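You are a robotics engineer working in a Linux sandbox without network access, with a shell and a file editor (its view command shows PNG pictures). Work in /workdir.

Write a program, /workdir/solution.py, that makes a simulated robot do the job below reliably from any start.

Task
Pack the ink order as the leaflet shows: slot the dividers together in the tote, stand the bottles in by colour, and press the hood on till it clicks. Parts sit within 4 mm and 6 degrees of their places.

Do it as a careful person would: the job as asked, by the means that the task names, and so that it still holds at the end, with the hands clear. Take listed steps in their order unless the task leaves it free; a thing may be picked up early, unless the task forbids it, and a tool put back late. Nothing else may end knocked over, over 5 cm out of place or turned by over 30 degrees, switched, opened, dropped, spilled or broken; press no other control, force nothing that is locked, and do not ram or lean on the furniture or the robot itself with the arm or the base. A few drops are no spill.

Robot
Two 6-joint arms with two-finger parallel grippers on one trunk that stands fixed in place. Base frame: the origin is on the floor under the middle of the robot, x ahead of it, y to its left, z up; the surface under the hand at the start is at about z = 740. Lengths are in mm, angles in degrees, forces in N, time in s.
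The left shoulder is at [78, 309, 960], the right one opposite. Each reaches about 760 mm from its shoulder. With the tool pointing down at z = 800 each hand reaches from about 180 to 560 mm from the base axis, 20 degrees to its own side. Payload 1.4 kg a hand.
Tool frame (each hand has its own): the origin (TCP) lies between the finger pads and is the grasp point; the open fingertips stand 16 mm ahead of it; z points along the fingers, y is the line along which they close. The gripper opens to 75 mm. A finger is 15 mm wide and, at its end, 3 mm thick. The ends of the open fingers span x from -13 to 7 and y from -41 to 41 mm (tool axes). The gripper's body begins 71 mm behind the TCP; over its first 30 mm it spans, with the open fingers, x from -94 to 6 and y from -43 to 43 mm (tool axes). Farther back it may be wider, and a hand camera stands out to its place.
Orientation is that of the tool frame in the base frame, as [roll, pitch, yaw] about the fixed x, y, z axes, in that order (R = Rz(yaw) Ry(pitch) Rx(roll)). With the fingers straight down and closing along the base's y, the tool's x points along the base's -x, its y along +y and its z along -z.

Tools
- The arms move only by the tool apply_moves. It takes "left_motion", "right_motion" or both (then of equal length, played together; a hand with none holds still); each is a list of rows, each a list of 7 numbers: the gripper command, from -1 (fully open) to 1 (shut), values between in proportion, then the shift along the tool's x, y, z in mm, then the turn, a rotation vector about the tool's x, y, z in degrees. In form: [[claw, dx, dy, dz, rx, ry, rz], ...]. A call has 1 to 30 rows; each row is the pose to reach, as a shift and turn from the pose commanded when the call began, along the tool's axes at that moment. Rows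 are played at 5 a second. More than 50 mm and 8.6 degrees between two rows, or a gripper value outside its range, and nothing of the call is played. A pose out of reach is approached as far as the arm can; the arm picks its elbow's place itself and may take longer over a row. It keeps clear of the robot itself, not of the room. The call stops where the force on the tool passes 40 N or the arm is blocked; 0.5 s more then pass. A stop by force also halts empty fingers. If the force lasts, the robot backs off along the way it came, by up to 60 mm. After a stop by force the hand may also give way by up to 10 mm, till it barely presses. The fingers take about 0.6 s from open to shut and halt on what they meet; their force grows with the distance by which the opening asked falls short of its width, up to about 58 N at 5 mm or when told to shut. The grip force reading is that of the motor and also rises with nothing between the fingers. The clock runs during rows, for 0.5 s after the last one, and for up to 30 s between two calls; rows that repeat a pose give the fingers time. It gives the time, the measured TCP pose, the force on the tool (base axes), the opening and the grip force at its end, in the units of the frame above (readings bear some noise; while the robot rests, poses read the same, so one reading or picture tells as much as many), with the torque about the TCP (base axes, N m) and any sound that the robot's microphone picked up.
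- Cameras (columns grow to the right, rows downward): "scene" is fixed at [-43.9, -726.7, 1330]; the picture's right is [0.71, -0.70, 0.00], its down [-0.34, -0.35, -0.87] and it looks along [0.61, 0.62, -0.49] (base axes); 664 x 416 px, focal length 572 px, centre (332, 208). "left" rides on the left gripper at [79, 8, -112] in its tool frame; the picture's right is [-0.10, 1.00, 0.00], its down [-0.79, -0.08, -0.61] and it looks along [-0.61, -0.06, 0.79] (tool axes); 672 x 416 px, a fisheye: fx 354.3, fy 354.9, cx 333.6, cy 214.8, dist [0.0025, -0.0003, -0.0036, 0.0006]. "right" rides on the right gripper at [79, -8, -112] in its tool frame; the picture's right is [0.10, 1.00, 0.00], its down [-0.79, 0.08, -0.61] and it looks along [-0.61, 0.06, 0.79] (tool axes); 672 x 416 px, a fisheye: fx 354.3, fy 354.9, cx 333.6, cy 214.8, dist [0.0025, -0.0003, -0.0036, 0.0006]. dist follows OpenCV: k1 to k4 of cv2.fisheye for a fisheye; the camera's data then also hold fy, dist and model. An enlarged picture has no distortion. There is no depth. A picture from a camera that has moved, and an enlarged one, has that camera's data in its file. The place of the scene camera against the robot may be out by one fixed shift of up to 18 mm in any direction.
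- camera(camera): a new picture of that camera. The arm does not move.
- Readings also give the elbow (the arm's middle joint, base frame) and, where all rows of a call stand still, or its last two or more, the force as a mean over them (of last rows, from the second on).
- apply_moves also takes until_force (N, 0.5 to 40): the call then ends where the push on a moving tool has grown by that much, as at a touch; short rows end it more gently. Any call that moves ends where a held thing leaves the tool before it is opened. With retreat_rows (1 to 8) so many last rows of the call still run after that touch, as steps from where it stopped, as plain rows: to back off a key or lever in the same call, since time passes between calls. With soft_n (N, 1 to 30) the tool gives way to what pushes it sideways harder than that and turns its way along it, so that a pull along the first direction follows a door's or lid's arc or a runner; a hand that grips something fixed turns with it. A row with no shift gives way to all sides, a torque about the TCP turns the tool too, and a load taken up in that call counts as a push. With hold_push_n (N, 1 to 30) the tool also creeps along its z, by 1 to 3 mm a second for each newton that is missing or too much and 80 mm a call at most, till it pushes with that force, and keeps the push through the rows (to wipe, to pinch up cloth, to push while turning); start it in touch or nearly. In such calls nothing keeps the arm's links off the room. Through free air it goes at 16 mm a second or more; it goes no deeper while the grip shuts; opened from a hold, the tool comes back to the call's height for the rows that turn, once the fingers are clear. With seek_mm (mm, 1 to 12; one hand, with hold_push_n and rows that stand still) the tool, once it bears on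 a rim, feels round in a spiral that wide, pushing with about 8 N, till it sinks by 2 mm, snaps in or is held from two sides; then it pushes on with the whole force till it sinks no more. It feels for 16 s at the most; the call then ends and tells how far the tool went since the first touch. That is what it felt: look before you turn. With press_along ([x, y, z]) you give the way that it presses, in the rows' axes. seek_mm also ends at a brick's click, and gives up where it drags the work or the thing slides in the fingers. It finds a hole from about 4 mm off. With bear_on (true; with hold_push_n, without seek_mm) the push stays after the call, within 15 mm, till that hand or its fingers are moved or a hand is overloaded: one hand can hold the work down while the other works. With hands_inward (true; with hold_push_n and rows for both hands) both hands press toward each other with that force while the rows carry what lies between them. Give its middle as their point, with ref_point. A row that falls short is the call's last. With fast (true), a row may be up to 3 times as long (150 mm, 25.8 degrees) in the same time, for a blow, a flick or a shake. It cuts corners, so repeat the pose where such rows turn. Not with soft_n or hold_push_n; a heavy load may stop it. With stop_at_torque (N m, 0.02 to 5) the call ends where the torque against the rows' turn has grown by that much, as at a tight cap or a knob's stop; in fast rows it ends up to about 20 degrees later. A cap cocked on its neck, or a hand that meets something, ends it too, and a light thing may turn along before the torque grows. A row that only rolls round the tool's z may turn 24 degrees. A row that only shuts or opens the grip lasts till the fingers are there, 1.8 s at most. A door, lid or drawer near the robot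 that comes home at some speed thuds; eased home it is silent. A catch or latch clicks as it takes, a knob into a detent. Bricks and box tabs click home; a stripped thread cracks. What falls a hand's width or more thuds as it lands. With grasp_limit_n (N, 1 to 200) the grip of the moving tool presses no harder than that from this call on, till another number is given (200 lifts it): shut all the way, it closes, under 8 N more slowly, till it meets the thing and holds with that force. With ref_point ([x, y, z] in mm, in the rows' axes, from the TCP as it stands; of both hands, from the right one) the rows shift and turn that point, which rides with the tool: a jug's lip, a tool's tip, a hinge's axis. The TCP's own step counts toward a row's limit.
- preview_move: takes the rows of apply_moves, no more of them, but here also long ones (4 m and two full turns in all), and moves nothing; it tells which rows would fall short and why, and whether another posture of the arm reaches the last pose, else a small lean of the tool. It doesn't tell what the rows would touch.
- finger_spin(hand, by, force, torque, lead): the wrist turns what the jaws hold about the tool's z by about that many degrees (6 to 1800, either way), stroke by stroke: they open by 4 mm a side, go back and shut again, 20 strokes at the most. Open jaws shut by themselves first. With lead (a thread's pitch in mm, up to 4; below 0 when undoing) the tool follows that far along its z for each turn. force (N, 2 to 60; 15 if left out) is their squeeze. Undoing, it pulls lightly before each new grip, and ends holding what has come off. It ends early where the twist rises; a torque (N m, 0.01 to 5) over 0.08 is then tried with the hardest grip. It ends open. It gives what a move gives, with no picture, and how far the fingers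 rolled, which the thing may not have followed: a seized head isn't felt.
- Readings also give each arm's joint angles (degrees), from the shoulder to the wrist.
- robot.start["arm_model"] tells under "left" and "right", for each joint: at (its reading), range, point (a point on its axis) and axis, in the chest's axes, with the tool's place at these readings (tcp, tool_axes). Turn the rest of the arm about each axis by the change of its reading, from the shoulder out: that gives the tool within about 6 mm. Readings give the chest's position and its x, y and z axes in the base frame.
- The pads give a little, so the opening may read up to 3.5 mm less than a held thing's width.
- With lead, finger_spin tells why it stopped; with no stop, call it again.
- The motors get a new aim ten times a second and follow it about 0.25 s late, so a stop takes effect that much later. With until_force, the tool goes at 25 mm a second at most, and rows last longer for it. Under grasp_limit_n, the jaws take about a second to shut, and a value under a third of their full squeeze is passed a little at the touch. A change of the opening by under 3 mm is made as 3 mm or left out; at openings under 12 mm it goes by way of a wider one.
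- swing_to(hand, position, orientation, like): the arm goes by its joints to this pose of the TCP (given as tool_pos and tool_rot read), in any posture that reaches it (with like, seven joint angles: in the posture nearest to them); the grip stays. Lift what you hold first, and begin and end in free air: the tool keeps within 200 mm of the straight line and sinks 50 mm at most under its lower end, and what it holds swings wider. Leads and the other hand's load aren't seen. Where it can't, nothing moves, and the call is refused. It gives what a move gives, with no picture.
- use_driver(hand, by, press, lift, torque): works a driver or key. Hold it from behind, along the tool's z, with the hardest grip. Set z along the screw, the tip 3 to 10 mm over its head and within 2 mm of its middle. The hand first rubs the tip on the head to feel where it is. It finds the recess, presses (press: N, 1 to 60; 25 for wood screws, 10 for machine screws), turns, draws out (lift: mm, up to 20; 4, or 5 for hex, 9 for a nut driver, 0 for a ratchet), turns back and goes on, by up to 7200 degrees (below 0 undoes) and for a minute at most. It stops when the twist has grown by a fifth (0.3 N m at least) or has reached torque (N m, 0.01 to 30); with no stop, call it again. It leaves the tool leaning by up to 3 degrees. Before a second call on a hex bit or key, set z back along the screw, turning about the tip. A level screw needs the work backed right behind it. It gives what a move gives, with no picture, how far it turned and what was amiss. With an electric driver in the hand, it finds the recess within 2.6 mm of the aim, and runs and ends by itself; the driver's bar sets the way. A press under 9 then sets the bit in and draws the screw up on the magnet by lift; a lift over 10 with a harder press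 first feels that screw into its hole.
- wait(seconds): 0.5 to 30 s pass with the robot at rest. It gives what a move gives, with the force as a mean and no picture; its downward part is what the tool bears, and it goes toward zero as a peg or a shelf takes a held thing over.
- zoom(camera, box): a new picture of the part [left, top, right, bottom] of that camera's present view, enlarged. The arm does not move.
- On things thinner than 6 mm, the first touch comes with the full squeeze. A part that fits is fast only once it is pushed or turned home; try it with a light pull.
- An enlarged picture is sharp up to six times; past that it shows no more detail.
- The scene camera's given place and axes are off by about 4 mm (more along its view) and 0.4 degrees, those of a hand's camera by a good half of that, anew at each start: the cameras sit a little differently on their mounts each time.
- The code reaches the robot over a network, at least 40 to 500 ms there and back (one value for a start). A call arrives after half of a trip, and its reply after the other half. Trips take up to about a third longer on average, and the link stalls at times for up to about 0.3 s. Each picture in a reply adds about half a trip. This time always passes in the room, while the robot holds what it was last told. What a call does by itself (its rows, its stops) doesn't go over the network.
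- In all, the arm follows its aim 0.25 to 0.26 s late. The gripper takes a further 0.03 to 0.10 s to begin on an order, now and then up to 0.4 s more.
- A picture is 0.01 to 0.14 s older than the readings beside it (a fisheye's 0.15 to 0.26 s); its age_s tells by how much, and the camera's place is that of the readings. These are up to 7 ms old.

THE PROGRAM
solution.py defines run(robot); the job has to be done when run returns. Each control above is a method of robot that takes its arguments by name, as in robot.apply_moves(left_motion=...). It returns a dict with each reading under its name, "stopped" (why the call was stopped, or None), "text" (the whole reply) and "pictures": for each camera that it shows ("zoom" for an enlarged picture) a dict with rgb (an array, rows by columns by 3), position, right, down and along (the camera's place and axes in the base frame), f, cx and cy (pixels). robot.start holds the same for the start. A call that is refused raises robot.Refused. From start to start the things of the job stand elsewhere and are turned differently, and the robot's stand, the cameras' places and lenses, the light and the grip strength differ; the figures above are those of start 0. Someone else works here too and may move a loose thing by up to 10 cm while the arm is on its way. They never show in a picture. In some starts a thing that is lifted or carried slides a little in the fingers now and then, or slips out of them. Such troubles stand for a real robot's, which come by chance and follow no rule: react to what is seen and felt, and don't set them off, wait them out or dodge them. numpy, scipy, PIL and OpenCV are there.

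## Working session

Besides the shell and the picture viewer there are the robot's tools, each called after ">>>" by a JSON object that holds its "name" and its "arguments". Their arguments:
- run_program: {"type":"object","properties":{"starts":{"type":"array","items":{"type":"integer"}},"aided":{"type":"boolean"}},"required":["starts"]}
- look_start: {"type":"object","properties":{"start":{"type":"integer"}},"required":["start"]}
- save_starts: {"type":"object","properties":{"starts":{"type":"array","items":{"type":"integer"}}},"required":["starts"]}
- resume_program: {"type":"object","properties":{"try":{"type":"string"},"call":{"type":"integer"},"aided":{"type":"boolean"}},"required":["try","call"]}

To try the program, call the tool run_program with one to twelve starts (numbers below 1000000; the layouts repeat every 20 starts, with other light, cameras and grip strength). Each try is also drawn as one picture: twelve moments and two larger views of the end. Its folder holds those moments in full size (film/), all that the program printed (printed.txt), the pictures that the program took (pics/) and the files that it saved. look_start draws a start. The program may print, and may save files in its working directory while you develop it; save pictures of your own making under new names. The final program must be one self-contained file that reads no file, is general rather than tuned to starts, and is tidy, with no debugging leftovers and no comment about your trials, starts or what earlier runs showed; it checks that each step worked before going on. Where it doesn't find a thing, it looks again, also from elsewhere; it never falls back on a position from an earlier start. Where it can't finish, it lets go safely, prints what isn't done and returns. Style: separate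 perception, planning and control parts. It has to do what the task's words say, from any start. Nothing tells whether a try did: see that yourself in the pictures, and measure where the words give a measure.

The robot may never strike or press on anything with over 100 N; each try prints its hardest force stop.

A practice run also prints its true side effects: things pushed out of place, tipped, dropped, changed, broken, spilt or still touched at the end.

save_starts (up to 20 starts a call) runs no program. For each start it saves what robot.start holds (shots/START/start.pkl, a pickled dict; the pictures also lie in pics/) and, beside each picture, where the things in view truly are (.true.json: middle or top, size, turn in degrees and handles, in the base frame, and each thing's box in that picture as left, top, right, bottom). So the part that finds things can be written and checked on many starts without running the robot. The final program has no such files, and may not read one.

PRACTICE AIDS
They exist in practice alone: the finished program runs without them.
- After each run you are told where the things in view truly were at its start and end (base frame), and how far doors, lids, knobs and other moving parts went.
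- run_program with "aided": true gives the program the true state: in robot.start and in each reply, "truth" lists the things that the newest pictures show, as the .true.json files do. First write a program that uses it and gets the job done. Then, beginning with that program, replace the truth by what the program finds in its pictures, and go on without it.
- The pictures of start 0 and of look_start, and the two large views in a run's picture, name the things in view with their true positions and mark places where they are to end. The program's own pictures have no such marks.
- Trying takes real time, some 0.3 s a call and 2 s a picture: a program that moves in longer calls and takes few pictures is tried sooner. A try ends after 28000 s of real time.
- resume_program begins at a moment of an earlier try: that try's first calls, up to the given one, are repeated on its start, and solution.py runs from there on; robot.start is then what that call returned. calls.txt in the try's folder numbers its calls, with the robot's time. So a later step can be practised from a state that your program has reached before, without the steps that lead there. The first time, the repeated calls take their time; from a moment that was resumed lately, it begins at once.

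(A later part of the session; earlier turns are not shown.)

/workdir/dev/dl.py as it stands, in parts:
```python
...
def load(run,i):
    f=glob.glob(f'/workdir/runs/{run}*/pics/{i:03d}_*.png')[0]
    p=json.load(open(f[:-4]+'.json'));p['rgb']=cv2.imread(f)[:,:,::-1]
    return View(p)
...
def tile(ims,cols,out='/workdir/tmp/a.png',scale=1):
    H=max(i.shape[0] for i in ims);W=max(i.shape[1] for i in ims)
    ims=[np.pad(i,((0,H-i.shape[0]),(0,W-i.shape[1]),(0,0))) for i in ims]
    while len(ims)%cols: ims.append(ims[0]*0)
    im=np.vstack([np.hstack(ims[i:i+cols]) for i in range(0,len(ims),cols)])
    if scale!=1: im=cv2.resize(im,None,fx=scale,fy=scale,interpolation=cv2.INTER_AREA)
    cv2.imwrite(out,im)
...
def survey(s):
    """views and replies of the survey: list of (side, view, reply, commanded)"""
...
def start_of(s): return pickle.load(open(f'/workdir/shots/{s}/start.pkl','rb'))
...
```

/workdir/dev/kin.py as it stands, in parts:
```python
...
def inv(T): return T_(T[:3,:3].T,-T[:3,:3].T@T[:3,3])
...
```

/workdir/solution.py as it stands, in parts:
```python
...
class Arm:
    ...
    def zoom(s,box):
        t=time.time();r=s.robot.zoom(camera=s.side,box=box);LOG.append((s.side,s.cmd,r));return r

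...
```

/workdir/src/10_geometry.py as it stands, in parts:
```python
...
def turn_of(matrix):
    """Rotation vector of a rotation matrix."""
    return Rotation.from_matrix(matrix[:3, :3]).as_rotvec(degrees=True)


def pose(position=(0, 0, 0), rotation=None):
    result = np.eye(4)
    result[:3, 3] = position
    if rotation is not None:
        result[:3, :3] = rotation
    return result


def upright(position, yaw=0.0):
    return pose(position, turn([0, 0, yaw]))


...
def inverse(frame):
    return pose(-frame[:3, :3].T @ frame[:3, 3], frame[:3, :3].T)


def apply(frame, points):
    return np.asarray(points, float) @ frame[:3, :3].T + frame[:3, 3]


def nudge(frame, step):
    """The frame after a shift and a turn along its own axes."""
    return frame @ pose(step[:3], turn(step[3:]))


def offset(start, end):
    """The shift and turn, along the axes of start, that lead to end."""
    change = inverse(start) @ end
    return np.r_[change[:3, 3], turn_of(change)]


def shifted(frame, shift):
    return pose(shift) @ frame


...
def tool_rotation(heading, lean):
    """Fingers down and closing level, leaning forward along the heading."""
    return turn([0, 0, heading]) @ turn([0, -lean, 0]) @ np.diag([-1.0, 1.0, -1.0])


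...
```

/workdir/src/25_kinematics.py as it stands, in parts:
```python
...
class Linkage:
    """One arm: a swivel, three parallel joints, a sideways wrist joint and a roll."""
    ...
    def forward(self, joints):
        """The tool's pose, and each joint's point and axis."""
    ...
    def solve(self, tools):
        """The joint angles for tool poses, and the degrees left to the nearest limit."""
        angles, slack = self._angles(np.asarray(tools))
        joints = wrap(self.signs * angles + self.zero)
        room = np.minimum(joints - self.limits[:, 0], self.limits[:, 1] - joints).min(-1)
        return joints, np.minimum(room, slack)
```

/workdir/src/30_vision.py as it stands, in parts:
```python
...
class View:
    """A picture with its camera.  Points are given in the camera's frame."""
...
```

```bash
cd /workdir && cat > tmp/t3.py <<'EOF'
import sys;sys.path.insert(0,'dev')
from dl import *
def rp(r,side): return pose(r[side+'_tool_pos'],Rotation.from_euler('xyz',r[side+'_tool_rot'],degrees=True).as_matrix())
F={**pickle.load(open('tmp/fits0.pkl','rb')),**pickle.load(open('tmp/fits1.pkl','rb'))}
def truth(s):
    T={}
    for f in glob.glob(f'shots/{s}/pics/*.true.json'):
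        for t in json.load(open(f))['things']: T[tuple(t['centre'])]=t
    return list(T.values())
def grav(K,q):
    T,P,A=K.forward(q);W=apply(T,K.wrist)
    pts=[(P[1]+P[2])/2,(P[2]+P[3])/2,(P[3]+W)/2,W,apply(T,[-40,0,-90])];m=[1.4,1.0,.45,.4,.85]
    return np.array([sum(mm*9.81e-3*np.cross(p-P[j],-UP)@A[j] for p,mm in list(zip(pts,m))[max(j-1,0):]) for j in range(6)])
DATA=[]
for s in range(20):
    st=start_of(s);K={a:Linkage(st,a) for a in('left','right')};S=survey(s)
    log=pickle.load(open(glob.glob(f'runs/00[78]_start{s}')[0]+'/log.pkl','rb'));prev={a:K[a].at for a in K};dirs={}
    for side,G,r in log:
        if side+'_tool_pos' in r:
            q=np.delete(r[side+'_joint angles'],2);dirs[r['t']]=q-prev[side];prev[side]=q
    D=sorted([t for t in truth(s) if 'divider' in t['name']],key=lambda t:t['centre'][1])
    C=np.array([t['centre'] for t in D]);
    if len(D)==5: d=C[-1]-C[0];rack=[*C.mean(0)[:2],np.degrees(np.arctan2(-d[0],d[1]))]
    else: rack=None
    obs=[]
    for (ss,name,i),(fr,sup,n,doubt) in F.items():
        if ss==s and sup>.55:
            side,v,r,G=S[i];M=inverse(rp(st,side))@View(st['pictures'][side]).camera
            q=K[side].solve(v.camera@inverse(M))[0]
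            obs.append(dict(side=side,name=name,i=i,fr=fr,doubt=doubt,q=q,M=M,g=grav(K[side],q),d=dirs[r['t']],lag=K[side].solve(G)[0]-q,cam=v.camera,F=r[side+'_wrist_force']))
    DATA.append((K,rack,obs))
pickle.dump(DATA,open('tmp/data.pkl','wb'))
EOF
python tmp/t3.py; cat > tmp/t4.py <<'EOF'
import sys;sys.path.insert(0,'dev')
from dl import *
DATA=pickle.load(open('tmp/data.pkl','rb'))
def resid(x,glob_,K,rack,obs,raw=False):
    R=[];things={'tote':upright([*x[24:26],740],x[26]),'rack':upright([*x[27:29],740],x[29])}
    for o in obs:
        k=0 if o['side']=='left' else 12
        q=o['q']+x[k:k+6]+glob_[:6]*o['g']+glob_[6:12]*np.tanh(o['d']/1.0)
        cam=nudge(K[o['side']].forward(q)[0]@o['M'],x[k+6:k+12])
        e=offset(inverse(cam)@things[o['name']],o['fr']);R.append(e if raw else e/np.hypot(o['doubt']*1.5,[.5,.5,.5,.15,.15,.15]))
    if raw: return np.array(R)
    R+=[x[:24]/np.tile([3]*6+[1.5]*3+[.25]*3,2)]
    if rack: R.append((x[27:30]-rack)/.3)
    return np.concatenate(R)
def jac(f,x):
    r=f(x);return r,np.array([(f(x+1e-4*e)-r)/1e-4 for e in np.eye(len(x))]).T
X=[np.r_[np.zeros(24),530,-20,0,520,220,0] for d in DATA];g=np.zeros(12)
for free in ([],[],[],range(6),range(6),range(12),range(12)):
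    H=np.eye(12)*1e6;b=np.zeros(12);keep=[];cost=0
    for i in free: H[i,i]=1
    for x,d in zip(X,DATA):
        r,J=jac(lambda z:resid(z[:30],z[30:],*d),np.r_[x,g]);w=1/np.sqrt(1+(r/3)**2) if len(free) else np.ones(len(r));cost+=np.sum(np.log1p((r/3)**2))*9
        r=r*w;J=J*w[:,None];A=np.linalg.inv(J[:,:30].T@J[:,:30]);B=J[:,:30].T@J[:,30:];u=J[:,:30].T@r
        H+=J[:,30:].T@J[:,30:]-B.T@A@B;b+=J[:,30:].T@r-B.T@A@u;keep.append((A,B,u))
    dg=-np.linalg.solve(H,b)*(len(free)>0);g=g+dg
    for x,(A,B,u) in zip(X,keep): x-=A@(u+B@dg)
    E=np.vstack([resid(x,g,*d,raw=True) for x,d in zip(X,DATA)]);print(int(cost),len(E)*6,'rms',E.std(0),g,flush=True)
print(np.sqrt(np.diag(np.linalg.inv(H))))
for s,x in enumerate(X): print(s,x[:6].round(1),x[12:18].round(1),x[6:9].round(1),x[18:21].round(1),x[24:30].round(0))
pickle.dump((X,g),open('tmp/X.pkl','wb'))
EOF
time python tmp/t4.py
```

```text
34551 1242 rms [1.61 1.8  1.3  0.35 0.39 0.32] [0. 0. 0. 0. 0. 0. 0. 0. 0. 0. 0. 0.]
3840 1242 rms [1.04 1.57 1.19 0.33 0.38 0.31] [0. 0. 0. 0. 0. 0. 0. 0. 0. 0. 0. 0.]
3039 1242 rms [1.04 1.57 1.19 0.33 0.38 0.31] [0. 0. 0. 0. 0. 0. 0. 0. 0. 0. 0. 0.]
3039 1242 rms [1.1  1.75 1.29 0.33 0.41 0.31] [ 0.    0.09  0.01  0.24  1.26  0.03 -0.   -0.    0.   -0.    0.   -0.  ]
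2532 1242 rms [1.18 1.86 1.35 0.34 0.42 0.32] [ 0.    0.1   0.01  0.29  1.51  0.05 -0.   -0.    0.   -0.    0.   -0.  ]
2465 1242 rms [1.21 1.91 1.35 0.34 0.42 0.32] [ 0.    0.11 -0.1   0.34  1.61  0.07 -0.07 -0.01  0.03  0.02  0.01 -0.01]
2433 1242 rms [1.23 1.93 1.36 0.34 0.42 0.32] [ 0.    0.1  -0.12  0.36  1.65  0.09 -0.09 -0.    0.04  0.03  0.01 -0.01]
[1.   0.01 0.07 0.1  0.21 1.   0.09 0.01 0.01 0.01 0.01 0.02]
0 [ 0.3 -1.8  1.7 -1.3  0.4  0.5] [-0.1  0.5 -0.7  2.2  1.7 -3.8] [-1.2 -2.2 -1. ] [ 1.   0.4 -0.6] [534. -10.  -0. 562. 223.   1.]
1 [ 0.1  0.5 -1.1  2.5  1.6 -0.4] [ 0.5 -3.6  4.4 -3.6  1.4  1.9] [-2.   2.5 -0.4] [ 1.5 -1.2 -0.5] [534. -12.  -0. 517. 232.   7.]
2 [ 0.  -1.4  1.3 -0.9  0.1 -0.6] [-1.4  0.1 -0.1  2.6 -0.9 -1.6] [-0.2 -1.  -0.5] [ 1.3  0.7 -1.7] [533. -10.  -0. 527. 237.  -2.]
3 [-0.2 -0.3 -0.1  1.4  0.8 -0.5] [-0.9  0.5 -0.8  2.2  0.7  0.9] [-1.1  1.4  2.5] [ 0.9 -0.2  0.8] [533. -61.  -0. 518. 196.   3.]
4 [-1.8  1.5 -1.6  3.3 -2.1 -1.1] [-0.4 -1.8  2.3 -2.3 -2.   0.6] [-0.6  0.8 -0.6] [-0.1 -1.5 -1. ] [536. -59.   0. 527. 180.  -2.]
5 [ 0.4 -0.8  0.4  0.6  0.8 -3.1] [-1.2  0.4 -0.4  2.7  0.   1. ] [-1.7  1.3 -0.1] [ 2.5  3.1 -1.2] [532. -11.  -0. 547. 231.  -7.]
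6 [-1.5 -0.2  0.2  1.  -2.8  1. ] [-1.1 -2.7  3.6 -1.7 -2.  -0.1] [-3.6  2.1  1.3] [-0.5  0.2 -5.2] [534. -61.  -0. 537. 194.   1.]
7 [ 1.2 -2.9  2.8 -2.7  1.8 -0.2] [-0.3  0.3 -1.1  1.9  0.1 -2. ] [-2.2 -2.3  0.3] [3.9 1.1 1.9] [534. -10.  -0. 536. 240. -11.]
8 [-0.7  1.2 -1.8  3.1 -1.4 -2.9] [-0.4 -3.1  3.8 -2.3 -0.4 -2.4] [-2.3  1.1  0.1] [ 0.5 -0.6 -5.2] [534. -15.   0. 517. 245.  -5.]
9 [ 1.3 -5.8  6.8 -7.1  0.4  1.8] [ 0.4 -0.3  0.1  0.5  1.8  1.3] [ 0.5 -4.1  0.8] [1.5 0.  3.5] [536. -10.   0. 528. 230.   1.]
10 [-1.  -0.3  0.1  1.5 -1.   3.9] [-1.4  0.6 -0.6  2.1 -0.9  1.7] [-3.   1.5 -2.1] [1.7 1.3 3.5] [535. -11.   0. 508. 237.   9.]
11 [-0.2 -1.6  2.1 -0.7  0.4  4.1] [-1.9 -1.6  2.1  1.  -3.7  0.2] [-1.6  1.2 -3.5] [ 0.3 -0.1  0.3] [532. -61.  -1. 539. 190.   3.]
12 [-1.3  1.6 -2.2  4.6 -0.6 -0.2] [ 0.6 -0.8  0.8  0.6  2.4  0.6] [-0.9  2.1 -0.7] [ 1.  -0.3  1.1] [535. -61.   0. 527. 188.   6.]
13 [-1.1  0.1 -0.7  2.  -1.6 -2.4] [ 0.4 -0.  -0.8  2.4  2.1  1.2] [0.6 1.4 0.8] [ 1.4 -0.7  0.2] [ 535. -111.   -0.  548.  146.   -2.]
14 [-0.4  1.3 -2.6  4.7 -1.2 -6.2] [-0.8 -4.1  5.4 -2.9 -1.5 -0.6] [-0.3  1.  -0. ] [ 1.4 -1.8  1. ] [530.  33.  -0. 463. 290.   4.]
15 [-0.6 -0.9  0.3  0.4 -1.4 -1.5] [-0.1 -0.1 -0.4  1.3  0.4 -1.7] [-3.5  0.6 -3. ] [0.3 1.6 1.3] [534. -11.   0. 519. 228.   0.]
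16 [-0.1  0.3 -0.8  2.1  0.1 -4.3] [-1.4 -0.6  1.   1.1 -1.2 -0.7] [-1.1  1.1  2.8] [0.8 1.8 1.2] [532. -13.  -0. 539. 236.  -6.]
17 [-0.3  1.2 -2.5  3.9 -0.5 -5.3] [ 0.1 -2.4  3.  -1.4  1.5 -1.4] [-2.5  3.1 -0.3] [ 1.4 -1.   1.4] [531. -16.  -0. 529. 231.   1.]
18 [-0.2 -2.4  2.3 -2.7 -2.3 -3.3] [-1.2 -1.9  2.3 -1.5 -2.1  1.6] [ 1.3 -3.2 -7.8] [ 0.8 -0.5 -3.2] [535.  -9.  -0. 540. 235.   7.]
19 [-0.3 -2.2  2.  -1.4  0.6  5.9] [-0.1 -2.1  2.1 -1.8 -1.   0.1] [ 0.4 -0.4  1. ] [ 1.6  0.3 -0.5] [586. -60.   0. 523. 187.   6.]
real	0m12.211s
user	0m12.308s
sys	0m0.052s
```

```bash
cd /workdir && cat > tmp/t5.py <<'EOF'
import sys;sys.path.insert(0,'dev')
from dl import *
exec(open('tmp/t4.py').read().split("X=[np.r_")[0])
X,g=pickle.load(open('tmp/X.pkl','rb'))
for s in (7,9,14,17):
    K,rack,obs=DATA[s];x=X[s];E=resid(x,g,K,rack,obs,raw=True)
    things={'tote':upright([*x[24:26],740],x[26]),'rack':upright([*x[27:29],740],x[29])}
    for o,e in sorted(zip(obs,E),key=lambda t:t[0]['i']):
        tool=K[o['side']].forward(o['q'])[0];true=things[o['name']]@inverse(o['fr'])@inverse(o['M'])
        print(s,o['side'][0],o['name'][0],o['i'],e.round(1),'| dq',(K[o['side']].solve(true)[0]-o['q']).round(1),'| base',(true[:3,3]-tool[:3,3]).round(1),turn_of(true[:3,:3]@tool[:3,:3].T).round(1),'dir',np.sign(o['d']).astype(int))
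EOF
python tmp/t5.py
```

```text
7 l r 0 [ 4.2 -4.5 -0.5  0.4  0.2 -0.1] | dq [ 0.1 -2.9  4.3 -4.   1.2 -0.9] | base [-1.2  3.1  2.3] [ 2.3 -1.9 -0.6] dir [ 1  1 -1 -1 -1  1]
7 l r 1 [ 0.2  0.1 -0.5  0.1  0.2  0.2] | dq [ 1.2 -2.8  3.8 -3.8  1.8 -0.3] | base [-0.4 -3.7  3. ] [ 1.5 -2.9 -0.9] dir [ 1 -1  1 -1  1  1]
7 l t 2 [ 0.5  1.   1.3  0.2 -0.  -0.1] | dq [ 1.4 -2.5  4.  -3.9  2.   0.2] | base [-1.3 -5.8  2.2] [ 0.4 -3.  -0.6] dir [ 1  1 -1  1  0  1]
7 l r 2 [ 0.2  1.   0.  -0.1  0.2 -0. ] | dq [ 1.6 -2.6  3.9 -3.8  2.3  0.2] | base [-1.8 -6.6  3.4] [ 0.6 -3.2 -0.6] dir [ 1  1 -1  1  0  1]
7 l t 4 [-0.2  0.2  0.2 -0.1  0.4 -0.3] | dq [ 1.6 -2.9  4.6 -4.5  2.6  0.3] | base [-3.2 -5.3  3.1] [ 0.6 -3.4 -0.1] dir [ 1  1  1 -1 -1 -1]
7 l t 5 [-0.2 -0.3  0.5 -0.   0.  -0.2] | dq [ 1.4 -1.7  2.6 -3.1  2.1  0.1] | base [-1.9 -6.4  4.3] [ 0.3 -2.8 -0.3] dir [ 1 -1  1 -1  1  1]
7 l r 5 [-0.4 -0.4 -1.  -0.3  0.3 -0.1] | dq [ 1.6 -2.   3.1 -3.4  2.5  0. ] | base [-2.5 -6.9  4.8] [ 0.5 -3.2 -0.4] dir [ 1 -1  1 -1  1  1]
7 r t 6 [ 1.4 -6.8 -0.3 -0.7 -0.4  0.2] | dq [ 0.6  1.8 -2.   2.2 -0.1 -0.9] | base [-0.3  4.  -4.2] [-0.1  2.   1.4] dir [ 1  1 -1 -1 -1  1]
7 r t 7 [-0.3 -1.7  1.4 -0.   0.  -0. ] | dq [ 0.4  2.  -2.3  2.   0.3 -1.5] | base [ 0.1  1.3 -4.3] [-1.3  1.3  1.7] dir [ 1  1 -1  1  1  1]
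7 r t 8 [-0.3  0.3 -0.7  0.3  0.2  0.3] | dq [ 0.5  1.5 -2.1  2.4  1.1 -1.4] | base [-0.9  0.  -4.7] [-2.2  0.7  1. ] dir [ 1  1  1 -1 -1 -1]
7 r t 9 [-0.1  0.2  0.1  0.1  0.2  0.1] | dq [ 0.2  2.1 -2.8  2.6  0.4 -1.7] | base [ 0.6  0.1 -5.4] [-2.1  1.4  1.5] dir [ 1 -1  1 -1  1  1]
9 l r 1 [-0.2 -5.5 -3.9  0.4  0.1  0. ] | dq [-0.1 -5.7  7.4 -7.8  0.1  0.9] | base [ 1.5 -0.2  7.8] [-0.9 -6.1  0.9] dir [ 1 -1  1 -1  1  1]
9 l t 2 [ 0.8  0.1  0.4  0.3 -0.   0. ] | dq [ 0.9 -5.8  8.7 -8.9  0.6  1.8] | base [-0.1 -7.9  6.2] [-2.8 -5.3  0.9] dir [ 1  1 -1  1  1  1]
9 l r 2 [ 0.9  0.6  0.2  0.1  0.1 -0. ] | dq [ 1.2 -5.7  8.4 -8.6  0.9  2. ] | base [-0.6 -9.4  7. ] [-2.6 -5.4  1. ] dir [ 1  1 -1  1  1  1]
9 l t 4 [-0.3  0.6  0.2 -0.2  0.4 -0.1] | dq [ 1.4 -5.3  8.2 -9.2  1.4  2.1] | base [-2.1 -9.9  9.3] [-2.6 -5.1  1.1] dir [ 1  1  1 -1 -1 -1]
9 l t 5 [-0.3 -0.5  0.5 -0.   0.2 -0. ] | dq [ 1.2 -5.   7.8 -8.4  1.   1.9] | base [-2.7 -9.1  9.6] [-3.4 -5.   0.9] dir [ 1 -1  1 -1  1  1]
9 l r 5 [-0.1 -0.2 -0.5 -0.2  0.1 -0. ] | dq [ 1.3 -4.9  7.4 -8.1  1.1  1.9] | base [-2.7 -9.8 10. ] [-3.3 -5.   0.9] dir [ 1 -1  1 -1  1  1]
9 r t 7 [ 0.5 -0.4  1.2 -0.2 -0.1 -0.1] | dq [ 0.3  1.3 -0.7  0.2  1.5  1.2] | base [ 2.3 -0.1 -6.5] [-1.2  0.4 -1.3] dir [ 1  1 -1  1  1  1]
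9 r t 8 [-0.1  0.  -0.6  0.1 -0.   0.2] | dq [ 0.6  1.6 -1.7  1.1  2.2  1.7] | base [ 1.4  1.4 -6. ] [-1.4  0.8 -1.9] dir [ 1  1  1 -1 -1 -1]
9 r t 9 [-0.3  0.2 -0.   0.1  0.1  0.1] | dq [ 0.4  1.7 -1.6  0.9  1.8  1.3] | base [ 2.8  0.7 -5.5] [-1.1  0.2 -1.6] dir [ 1 -1  1 -1  1  1]
14 l r 0 [-0.4  7.6 -0.8  0.2 -0.1 -0.1] | dq [ 0.6  2.7 -3.9  5.7 -1.  -5.2] | base [-6.9 -5.6 -3.4] [-0.7  4.2 -5.8] dir [-1  1 -1 -1 -1 -1]
14 l t 1 [ 3.6  6.9  1.3 -0.  -0.1 -0. ] | dq [ 0.5  2.3 -3.   5.2 -0.9 -5.2] | base [-10.1  -1.5  -3.6] [ 1.2  4.5 -5.7] dir [ 1 -1  1 -1  1  1]
14 l r 1 [-0.1  0.1  0.5  0.  -0.  -0. ] | dq [-0.5  2.8 -3.9  5.4 -1.1 -6.2] | base [-6.7  5.5 -3. ] [ 1.1  4.3 -5.7] dir [ 1 -1  1 -1  1  1]
14 l t 2 [ 0.1  1.  -0.2 -0.2  0.2 -0. ] | dq [-0.1  2.9 -4.2  5.7 -0.8 -5.9] | base [-6.3  6.4 -4.4] [ 3.   3.5 -5.7] dir [ 1  1 -1  1  1  1]
14 l t 4 [-1.5 -0.4  0.1 -0.1 -0.1 -0.1] | dq [-0.5  3.4 -4.9  6.  -0.6 -6.2] | base [-0.1  7.4 -7.6] [ 3.   1.7 -5.2] dir [ 1  1  1 -1 -1 -1]
14 l t 5 [-0.  -0.6 -0.6 -0.2  0.2  0. ] | dq [-0.4  2.8 -4.   5.7 -1.1 -6.2] | base [-5.3  9.1 -7.9] [ 4.4  3.8 -5.6] dir [ 1 -1  1 -1  1  1]
14 r t 7 [ 0.7 -0.2  0.6 -0.3  0.  -0. ] | dq [-1.  -3.7  6.4 -4.1 -1.8 -0.7] | base [-6.4 -5.4 -2.7] [ 1.9 -0.7  0.4] dir [ 1  1 -1  1  1  1]
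14 r t 8 [-0.1  0.  -0.4  0.1  0.   0.1] | dq [-0.6 -3.1  5.1 -3.2 -1.1 -0.4] | base [-6.6 -6.4  0.4] [ 1.1 -0.7  0.3] dir [ 1  1  1 -1 -1 -1]
14 r t 9 [-0.3  0.1  0.2  0.   0.1  0.1] | dq [-0.7 -2.9  5.  -3.3 -1.4 -0.6] | base [-6.6 -6.2 -1.2] [ 1.3 -0.4  0.6] dir [ 1 -1  1 -1  1  1]
17 l r 0 [-2.6  6.9 -0.7  0.4 -0.2 -0.1] | dq [ 0.7  3.6 -5.7  5.8 -0.5 -4.3] | base [-1.4 -3.9 -1.9] [-0.4  3.7 -4.9] dir [ 1  1 -1 -1 -1  1]
17 l t 1 [ 4.3  5.8 -0.2  0.3 -0.9  0.6] | dq [ 0.3  4.6 -7.1  6.9 -1.  -5.3] | base [-0.9 -0.8 -0.6] [ 1.   4.4 -5.6] dir [ 1 -1  1 -1  1  1]
17 l r 1 [ 0.8  0.6  1.8  0.1 -0.1 -0. ] | dq [-0.   2.9 -4.2  4.9 -0.6 -5.1] | base [-3.7  2.6 -1.9] [ 1.3  3.6 -5. ] dir [ 1 -1  1 -1  1  1]
17 l t 2 [-0.1  1.2  0.3 -0.   0.3 -0.1] | dq [ 0.2  2.7 -4.3  4.9 -0.2 -4.8] | base [-4.3  3.2 -2.7] [ 2.8  2.6 -4.8] dir [ 1  1 -1  1  1  1]
17 l r 2 [-1.5 -5.1 -0.6 -0.4  0.2 -0. ] | dq [-0.3  2.9 -4.6  5.2 -0.1 -5.5] | base [-2.3  8.1 -2.6] [ 3.1  2.6 -4.9] dir [ 1  1 -1  1  1  1]
17 l t 4 [-0.6 -0.6 -0.  -0.2 -0.  -0.2] | dq [ 0.1  2.6 -4.2  5.2  0.3 -4.9] | base [-1.2  4.7 -4.6] [ 3.2  1.  -4.3] dir [ 1  1  1 -1 -1 -1]
17 l t 5 [-0.  -0.4 -0.  -0.2  0.2 -0.2] | dq [ 0.   2.9 -4.6  5.3 -0.3 -5. ] | base [-3.1  4.7 -5.1] [ 4.1  2.8 -4.6] dir [ 1 -1  1 -1  1  1]
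17 r t 7 [ 0.7 -0.5  0.6 -0.3  0.  -0. ] | dq [ 0.1 -1.6  3.4 -2.1  1.5 -1.4] | base [-2.1 -5.8 -3.8] [-1.6 -1.1  0.9] dir [ 1  1 -1  1  1  1]
17 r t 8 [-0.3 -0.  -0.5  0.1  0.1  0.2] | dq [ 0.4 -1.1  2.4 -1.4  2.2 -1.1] | base [-1.7 -5.1 -2.9] [-2.1 -1.4  0. ] dir [ 1  1  1 -1 -1 -1]
17 r t 9 [-0.1  0.2  0.2  0.1  0.1  0.1] | dq [ 0.2 -0.9  2.2 -1.3  1.8 -1.3] | base [-2.4 -5.8 -2.8] [-2.  -0.8  0.3] dir [ 1 -1  1 -1  1  1]
```

```bash
cd /workdir && cat > tmp/t6.py <<'EOF'
import sys;sys.path.insert(0,'dev')
from dl import *
def rp(r,side): return pose(r[side+'_tool_pos'],Rotation.from_euler('xyz',r[side+'_tool_rot'],degrees=True).as_matrix())
for s in (0,1,2,3):
    st=start_of(s);K={a:Linkage(st,a) for a in('left','right')}
    log=pickle.load(open(glob.glob(f'runs/00[78]_start{s}')[0]+'/log.pkl','rb'));prev={a:K[a].at for a in K}
    for side,G,r in log:
        if side=='left' and side+'_tool_pos' in r:
            q=K[side].solve(rp(r,side))[0];print(s,side[0],'move',(q-prev[side]).round(0),'lag',(K[side].solve(G)[0]-q).round(2),'F',r[side+'_wrist_force'],r['t']);prev[side]=q
print(r['text'])
EOF
python tmp/t6.py
```

```text
0 l move [  8.  25. -27. -17.  -2.  22.] lag [ 0.31  0.78 -0.83 -0.35  0.04  0.77] F [-2.1, -1.0, -1.7] 4.1
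0 l move [26. -5.  8. -3.  3. 10.] lag [ 0.14 -0.72  0.28  0.08  0.41  0.21] F [0.5, -0.2, -0.9] 7.1
0 l move [ 21.   8. -13.   5.   0.   1.] lag [ 0.07  0.75 -0.41  0.09  0.32  0.18] F [-1.9, 0.8, -1.4] 9.9
0 l move [  2.   3.   8. -17. -17. -33.] lag [ 0.17  0.94  0.25 -0.27 -0.17 -0.35] F [0.6, 0.0, 0.2] 13.3
0 l move [ 5. -1.  3. -3. 26. 47.] lag [ 0.22  0.51 -0.59  0.41  0.32  0.6 ] F [-1.5, 1.5, -1.2] 16.7
0 l move [-38. -23.  19.  24. -11. -24.] lag [-0.48 -0.59 -1.17  0.7  -0.52 -0.76] F [-0.3, 0.3, -0.5] 20.1
1 l move [-51.  14. -22. -12.  -1. -35.] lag [ 0.15  0.68 -0.57  0.31 -0.32 -0.16] F [-1.6, -0.1, -0.3] 4.8
1 l move [26. -5.  8. -2.  3.  9.] lag [ 0.   -0.74  0.43 -0.25  0.49  0.36] F [0.4, 0.3, 0.8] 7.5
1 l move [ 21.   8. -12.   4.   0.   1.] lag [-0.07  0.68 -0.97  0.63  0.34 -0.05] F [-1.8, 1.2, -1.2] 9.9
1 l move [  2.   3.   8. -17. -17. -34.] lag [ 0.31  0.57 -0.52  0.34 -0.3  -0.35] F [-0.2, 0.2, 1.5] 12.7
1 l move [ 5. -1.  3. -3. 26. 48.] lag [ 0.14  0.47 -0.77  0.62  0.28  0.35] F [-0.9, 1.8, -0.5] 15.8
1 l move [-38. -23.  17.  25. -11. -25.] lag [-0.19 -0.88 -0.08  0.11 -0.52 -0.27] F [-0.1, -0.5, 0.3] 18.8
2 l move [  8.  24. -27. -16.  -2.  22.] lag [ 0.17  1.28 -2.48  0.69  0.05  0.56] F [-2.7, -0.9, -0.3] 4.2
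2 l move [26. -5.  8. -3.  3. 10.] lag [ 0.08 -0.23 -1.17  0.86  0.68  0.34] F [-0.1, 0.1, -0.9] 7.5
2 l move [ 21.   8. -13.   5.   1.   1.] lag [-0.38  1.12 -1.68  1.08  0.25  0.04] F [-2.6, 0.6, -0.8] 10.6
2 l move [  2.   3.   7. -17. -17. -33.] lag [ 0.22  0.95 -0.86  0.   -0.39 -0.53] F [-0.2, 1.1, -0.9] 14.4
2 l move [ 5. -1.  2. -3. 26. 47.] lag [ 0.13  0.59 -0.91  0.58  0.4   0.5 ] F [-0.8, 0.9, -0.6] 18.1
2 l move [-38. -23.  18.  24. -11. -24.] lag [-0.16 -0.8  -0.43  0.48 -0.64 -0.44] F [0.1, 0.7, -0.1] 21.7
3 l move [  5.  24. -35. -10.  -2.  19.] lag [ 0.23  1.27 -1.35  0.11 -0.25  0.69] F [-1.9, -1.5, -1.3] 3.9
3 l move [25. -5.  9. -3.  3. 10.] lag [ 0.21  0.05 -1.04  0.45  0.72  0.18] F [0.1, 0.0, -0.5] 6.6
3 l move [ 21.   8. -14.   5.   1.   1.] lag [ 0.04  1.06 -0.85  0.63  0.29 -0.03] F [-1.9, 0.8, -1.4] 9.1
3 l move [  2.   3.   7. -17. -16. -33.] lag [ 0.43  1.   -0.13 -0.01 -0.51 -0.45] F [-0.7, 0.0, 0.5] 12.1
3 l move [ 5. -1.  3. -3. 25. 47.] lag [ 0.36  0.6  -0.94  0.57  0.59  0.44] F [-1.1, 1.0, -0.2] 15.3
3 l move [-38. -23.  17.  25. -11. -24.] lag [-0.41 -0.53 -0.28  0.26 -0.67 -0.7 ] F [-0.3, 0.2, -0.7] 18.4
t: 31.6
left_tool_pos: [380.9, 329.6, 987.2]
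left_tool_rot: [179.5, 9.6, -179.7]
left_wrist_force: [1.7, -0.7, 0.3]
left_moment: [0.0, 0.0, 0.04]
left_grip_width: 74.9
left_grasp_force: 0.1
left_joint angles: [-4.8, 11.7, 0.0, 89.2, 69.6, 89.7, -4.5]
left_elbow: [132.9, 306.1, 1218.9]
right_tool_pos: [380.1, -328.8, 983.1]
right_tool_rot: [-179.5, 9.0, -180.0]
right_wrist_force: [-0.9, 0.5, -1.0]
right_moment: [-0.03, -0.01, 0.0]
right_grip_width: 74.9
right_grasp_force: 0.1
right_joint angles: [-4.6, 12.0, 0.0, 89.6, 69.3, 89.8, -4.6]
right_elbow: [135.0, -306.1, 1217.9]
right joints allow a turn about the tool's z of: [130.0, -120.0]
chest position: [-0.2, 0.1, 959.8]
chest axes: [[1.0, 0.0, 0.0], [0.0, 1.0, 0.0], [0.0, 0.0, 1.0]]
```

```bash
cd /workdir && cat > dev/ex5.py <<'EOF'

import pickle, time
np.set_printoptions(precision=1, suppress=True, linewidth=170)
LOG = []
def rp(r, side): return pose(r[side+'_tool_pos'], Rotation.from_euler('xyz', r[side+'_tool_rot'], degrees=True).as_matrix())
class A:
    def __init__(s, robot, side):
        s.robot, s.side, s.claw = robot, side, -1
        s.K = Linkage(robot.start, side); s.aim = rp(robot.start, side)
    def play(s, poses, tag='', **kw):
        rows = [[s.claw, *map(float, offset(s.aim, p))] for p in poses]
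        s.r = s.robot.apply_moves(**{s.side+'_motion': rows}, **kw); s.aim = poses[-1]
        LOG.append((tag, s.aim, s.r)); return s.r
    def go(s, G, tag='', hold=1, step=35, **kw):
        d = offset(s.aim, G); n = int(max(1, np.ceil(np.linalg.norm(d[:3])/step), np.ceil(np.linalg.norm(d[3:])/7)))
        return s.play([nudge(s.aim, d*min(i, n)/n) for i in range(1, n+1+hold)], tag, **kw)
    def look(s):
        r = s.robot.zoom(camera=s.side, box=[100, 0, 572, 20]); LOG.append(('pic', None, r['pictures']['zoom']))
def run(robot):
    L = A(robot, 'left')
    L.go(pose([400, 250, 980], tool_rotation(-10, 20)))
    G = pose([500, 10, 880], tool_rotation(-30, 30))
    L.go(G, 'home', 3); L.look()
    for ax in range(3):
        for d in (2, 4, 6, 9, 12, 9, 6, 3, 0, -3, -6, -9, -12, -6, 0):
            L.go(shifted(G, np.eye(3)[ax]*d), f'ax{ax} {d}'); L.look()
    q = L.K.solve(G)[0]; f = np.array([.5, 1., .8, .6, .6, .6]); rng = np.random.default_rng(1)
    for k in range(8):
        L.go(L.K.forward(q + rng.choice([-3, 3], 6))[0], 'away')
        amps = [1.6, -1.3, 1.0, -.75, .5, -.3, 0] if k % 2 else [1.5, 1.5, -1.1, -1.1, .8, .8, -.5, -.5, .25, .25, 0]
        L.play([L.K.forward(q + a*f)[0] for a in amps], f'dither{k%2}'); L.look()
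    print(robot.preview_move(left_motion=[[-1, 0, 0, 5, 0, 0, 0]])['text'])
    rpy = Rotation.from_matrix(G[:3, :3]).as_euler('xyz', degrees=True)
    r = robot.swing_to(hand='left', position=list(map(float, G[:3, 3])), orientation=list(map(float, rpy))); print(r['text'][:300]); LOG.append(('swing', G, r)); L.look()
    L.claw = 1
    L.go(pose([380, 100, 900], tool_rotation(-30, 10)))
    G = pose([380, 100, 790], tool_rotation(-30, 10)); L.go(G)
    for z in range(770, 660, -6):
        r = L.go(shifted(G, [0, 0, z-790]), f'press {z}', 2)
        print(z, r['left_tool_pos'], r['left_wrist_force'], r['stopped'])
        if r['stopped'] or r['left_wrist_force'][2] > 30: break
    L.go(G, 'up', 2)
    r = L.go(shifted(G, [0, 0, -70]), 'until', 0, step=10, until_force=5); print(r['text'][:700])
    r = L.robot.wait(seconds=1); print(r['left_tool_pos'], r['left_wrist_force'])
    r = L.robot.apply_moves(left_motion=[[1, 0, 0, -40, 0, 0, 0]]*2); print(r['left_tool_pos'], r['left_wrist_force'])
    pickle.dump(LOG, open('log.pkl', 'wb'))
EOF
cat src/[0-9]*.py dev/ex5.py > solution.py
```

```text
(no output)
```

>>> {"name": "run_program", "arguments": {"starts": [2,9,17]}}

```text
start 2: the program crashed; ended at 97 s after 98 calls; force stops 0; side effects: none; picture: runs/009_start2/film.png
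truly, at the start (base frame, mm): short divider middle [525.0, 161.0, 782.0], turned -2.0 degrees; short divider middle [526.0, 199.0, 782.0], turned -2.0 degrees; short divider middle [527.0, 237.0, 782.0], turned -2.0 degrees; long divider middle [528.0, 275.0, 782.0], turned -2.0 degrees; long divider middle [529.0, 313.0, 782.0], turned -2.0 degrees; red ink bottle middle [515.0, -264.0, 791.0], turned -90.0 degrees; blue ink bottle middle [335.0, -121.0, 791.0], turned -94.0 degrees; blue ink bottle middle [341.0, -345.0, 791.0], turned -48.0 degrees; red ink bottle middle [594.0, -191.0, 791.0], turned -17.0 degrees; black ink bottle middle [344.0, -187.0, 791.0], turned -13.0 degrees; black ink bottle middle [385.0, -263.0, 791.0], turned 24.0 degrees; black ink bottle middle [420.0, -379.0, 791.0], turned 40.0 degrees; black ink bottle middle [598.0, -260.0, 791.0], turned 83.0 degrees; red ink bottle middle [495.0, -414.0, 791.0], turned 110.0 degrees; blue ink bottle middle [691.0, -286.0, 791.0], turned 92.0 degrees; blue ink bottle middle [508.0, -200.0, 791.0], turned 111.0 degrees
truly, at the end (base frame, mm): short divider middle [525.0, 161.0, 782.0], turned -2.0 degrees; short divider middle [526.0, 199.0, 782.0], turned -2.0 degrees; short divider middle [527.0, 237.0, 782.0], turned -2.0 degrees; long divider middle [528.0, 275.0, 782.0], turned -2.0 degrees; long divider middle [529.0, 313.0, 782.0], turned -2.0 degrees; red ink bottle middle [515.0, -264.0, 791.0], turned -90.0 degrees; blue ink bottle middle [335.0, -121.0, 791.0], turned -94.0 degrees; blue ink bottle middle [341.0, -345.0, 791.0], turned -48.0 degrees; red ink bottle middle [594.0, -191.0, 791.0], turned -17.0 degrees; black ink bottle middle [344.0, -187.0, 791.0], turned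 -13.0 degrees; black ink bottle middle [385.0, -263.0, 791.0], turned 24.0 degrees; black ink bottle middle [420.0, -379.0, 791.0], turned 40.0 degrees; black ink bottle middle [598.0, -260.0, 791.0], turned 83.0 degrees; red ink bottle middle [495.0, -414.0, 791.0], turned 110.0 degrees; blue ink bottle middle [691.0, -286.0, 791.0], turned 92.0 degrees; blue ink bottle middle [508.0, -200.0, 791.0], turned 111.0 degrees
Traceback (most recent call last):
  File "solution.py", line 637, in run
    L.play([L.K.forward(q + a*f)[0] for a in amps], f'dither{k%2}'); L.look()
    ~~~~~~^^^^^^^^^^^^^^^^^^^^^^^^^^^^^^^^^^^^^^^^^^^^^^^^^^^^^^^^^
  File "solution.py", line 618, in play
    s.r = s.robot.apply_moves(**{s.side+'_motion': rows}, **kw); s.aim = poses[-1]
          ~~~~~~~~~~~~~~~~~~~^^^^^^^^^^^^^^^^^^^^^^^^^^^^^^^^^^
Refused: row 1 steps farther than a row can; nothing moved

start 9: the program crashed; ended at 69 s after 98 calls; force stops 0; side effects: none; picture: runs/009_start9/film.png
truly, at the start (base frame, mm): short divider middle [529.0, 154.0, 782.0], turned 1.0 degrees; short divider middle [528.0, 192.0, 782.0], turned 1.0 degrees; short divider middle [528.0, 230.0, 782.0], turned 1.0 degrees; long divider middle [528.0, 268.0, 782.0], turned 1.0 degrees; long divider middle [527.0, 306.0, 782.0], turned 1.0 degrees; red ink bottle middle [504.0, -264.0, 791.0], turned -88.0 degrees; blue ink bottle middle [352.0, -117.0, 791.0], turned -68.0 degrees; blue ink bottle middle [384.0, -433.0, 791.0], turned -39.0 degrees; red ink bottle middle [596.0, -185.0, 791.0], turned -18.0 degrees; black ink bottle middle [366.0, -276.0, 791.0], turned 12.0 degrees; black ink bottle middle [514.0, -342.0, 791.0], turned 24.0 degrees; black ink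 bottle middle [420.0, -349.0, 791.0], turned 42.0 degrees; black ink bottle middle [646.0, -262.0, 791.0], turned 91.0 degrees; red ink bottle middle [467.0, -457.0, 791.0], turned 75.0 degrees; blue ink bottle middle [581.0, -434.0, 791.0], turned 103.0 degrees; blue ink bottle middle [519.0, -178.0, 791.0], turned 137.0 degrees
truly, at the end (base frame, mm): short divider middle [529.0, 154.0, 782.0], turned 1.0 degrees; short divider middle [528.0, 192.0, 782.0], turned 1.0 degrees; short divider middle [528.0, 230.0, 782.0], turned 1.0 degrees; long divider middle [528.0, 268.0, 782.0], turned 1.0 degrees; long divider middle [527.0, 306.0, 782.0], turned 1.0 degrees; red ink bottle middle [504.0, -264.0, 791.0], turned -88.0 degrees; blue ink bottle middle [352.0, -117.0, 791.0], turned -68.0 degrees; blue ink bottle middle [384.0, -433.0, 791.0], turned -39.0 degrees; red ink bottle middle [596.0, -185.0, 791.0], turned -18.0 degrees; black ink bottle middle [366.0, -276.0, 791.0], turned 12.0 degrees; black ink bottle middle [514.0, -342.0, 791.0], turned 24.0 degrees; black ink bottle middle [420.0, -349.0, 791.0], turned 42.0 degrees; black ink bottle middle [646.0, -262.0, 791.0], turned 91.0 degrees; red ink bottle middle [467.0, -457.0, 791.0], turned 75.0 degrees; blue ink bottle middle [581.0, -434.0, 791.0], turned 103.0 degrees; blue ink bottle middle [519.0, -178.0, 791.0], turned 137.0 degrees
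Traceback (most recent call last):
  File "solution.py", line 637, in run
    L.play([L.K.forward(q + a*f)[0] for a in amps], f'dither{k%2}'); L.look()
    ~~~~~~^^^^^^^^^^^^^^^^^^^^^^^^^^^^^^^^^^^^^^^^^^^^^^^^^^^^^^^^^
  File "solution.py", line 618, in play
    s.r = s.robot.apply_moves(**{s.side+'_motion': rows}, **kw); s.aim = poses[-1]
          ~~~~~~~~~~~~~~~~~~~^^^^^^^^^^^^^^^^^^^^^^^^^^^^^^^^^^
Refused: row 1 steps farther than a row can; nothing moved

start 17: the program crashed; ended at 71 s after 98 calls; force stops 0; side effects: none; picture: runs/009_start17/film.png
truly, at the start (base frame, mm): short divider middle [531.0, 155.0, 782.0], turned 1.0 degrees; short divider middle [530.0, 193.0, 782.0], turned 1.0 degrees; short divider middle [529.0, 231.0, 782.0], turned 1.0 degrees; long divider middle [528.0, 269.0, 782.0], turned 1.0 degrees; long divider middle [527.0, 307.0, 782.0], turned 1.0 degrees; red ink bottle middle [499.0, -265.0, 791.0], turned -91.0 degrees; blue ink bottle middle [349.0, -167.0, 791.0], turned -96.0 degrees; blue ink bottle middle [403.0, -442.0, 791.0], turned -35.0 degrees; red ink bottle middle [622.0, -192.0, 791.0], turned -17.0 degrees; black ink bottle middle [338.0, -259.0, 791.0], turned -3.0 degrees; black ink bottle middle [515.0, -338.0, 791.0], turned 25.0 degrees; black ink bottle middle [424.0, -210.0, 791.0], turned 11.0 degrees; black ink bottle middle [614.0, -261.0, 791.0], turned 86.0 degrees; red ink bottle middle [503.0, -438.0, 791.0], turned 96.0 degrees; blue ink bottle middle [693.0, -352.0, 791.0], turned 115.0 degrees; blue ink bottle middle [498.0, -186.0, 791.0], turned 135.0 degrees
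truly, at the end (base frame, mm): short divider middle [531.0, 155.0, 782.0], turned 1.0 degrees; short divider middle [530.0, 193.0, 782.0], turned 1.0 degrees; short divider middle [529.0, 231.0, 782.0], turned 1.0 degrees; long divider middle [528.0, 269.0, 782.0], turned 1.0 degrees; long divider middle [527.0, 307.0, 782.0], turned 1.0 degrees; red ink bottle middle [499.0, -265.0, 791.0], turned -91.0 degrees; blue ink bottle middle [349.0, -167.0, 791.0], turned -96.0 degrees; blue ink bottle middle [403.0, -442.0, 791.0], turned -35.0 degrees; red ink bottle middle [622.0, -192.0, 791.0], turned -17.0 degrees; black ink bottle middle [338.0, -259.0, 791.0], turned -3.0 degrees; black ink bottle middle [515.0, -338.0, 791.0], turned 25.0 degrees; black ink bottle middle [424.0, -210.0, 791.0], turned 11.0 degrees; black ink bottle middle [614.0, -261.0, 791.0], turned 86.0 degrees; red ink bottle middle [503.0, -438.0, 791.0], turned 96.0 degrees; blue ink bottle middle [693.0, -352.0, 791.0], turned 115.0 degrees; blue ink bottle middle [498.0, -186.0, 791.0], turned 135.0 degrees
Traceback (most recent call last):
  File "solution.py", line 637, in run
    L.play([L.K.forward(q + a*f)[0] for a in amps], f'dither{k%2}'); L.look()
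    ~~~~~~^^^^^^^^^^^^^^^^^^^^^^^^^^^^^^^^^^^^^^^^^^^^^^^^^^^^^^^^^
  File "solution.py", line 618, in play
    s.r = s.robot.apply_moves(**{s.side+'_motion': rows}, **kw); s.aim = poses[-1]
          ~~~~~~~~~~~~~~~~~~~^^^^^^^^^^^^^^^^^^^^^^^^^^^^^^^^^^
Refused: row 1 steps farther than a row can; nothing moved
```

```bash
cd /workdir && python - <<'EOF'
p='dev/ex5.py';s=open(p).read()
s=s.replace("L.play([L.K.forward(q + a*f)[0] for a in amps]","L.play([L.K.forward((q + L.K.solve(L.aim)[0])/2)[0]] + [L.K.forward(q + a*f)[0] for a in amps]").replace("[-3, 3]","[-2, 2]")
s=s.replace("def run(robot):","def run(robot):\n    try: work(robot)\n    finally: pickle.dump(LOG, open('log.pkl', 'wb'))\ndef work(robot):").replace("    pickle.dump(LOG, open('log.pkl', 'wb'))\n","",0)
open(p,'w').write(s)
EOF
cat src/[0-9]*.py dev/ex5.py > solution.py
```

```text
(no output)
```

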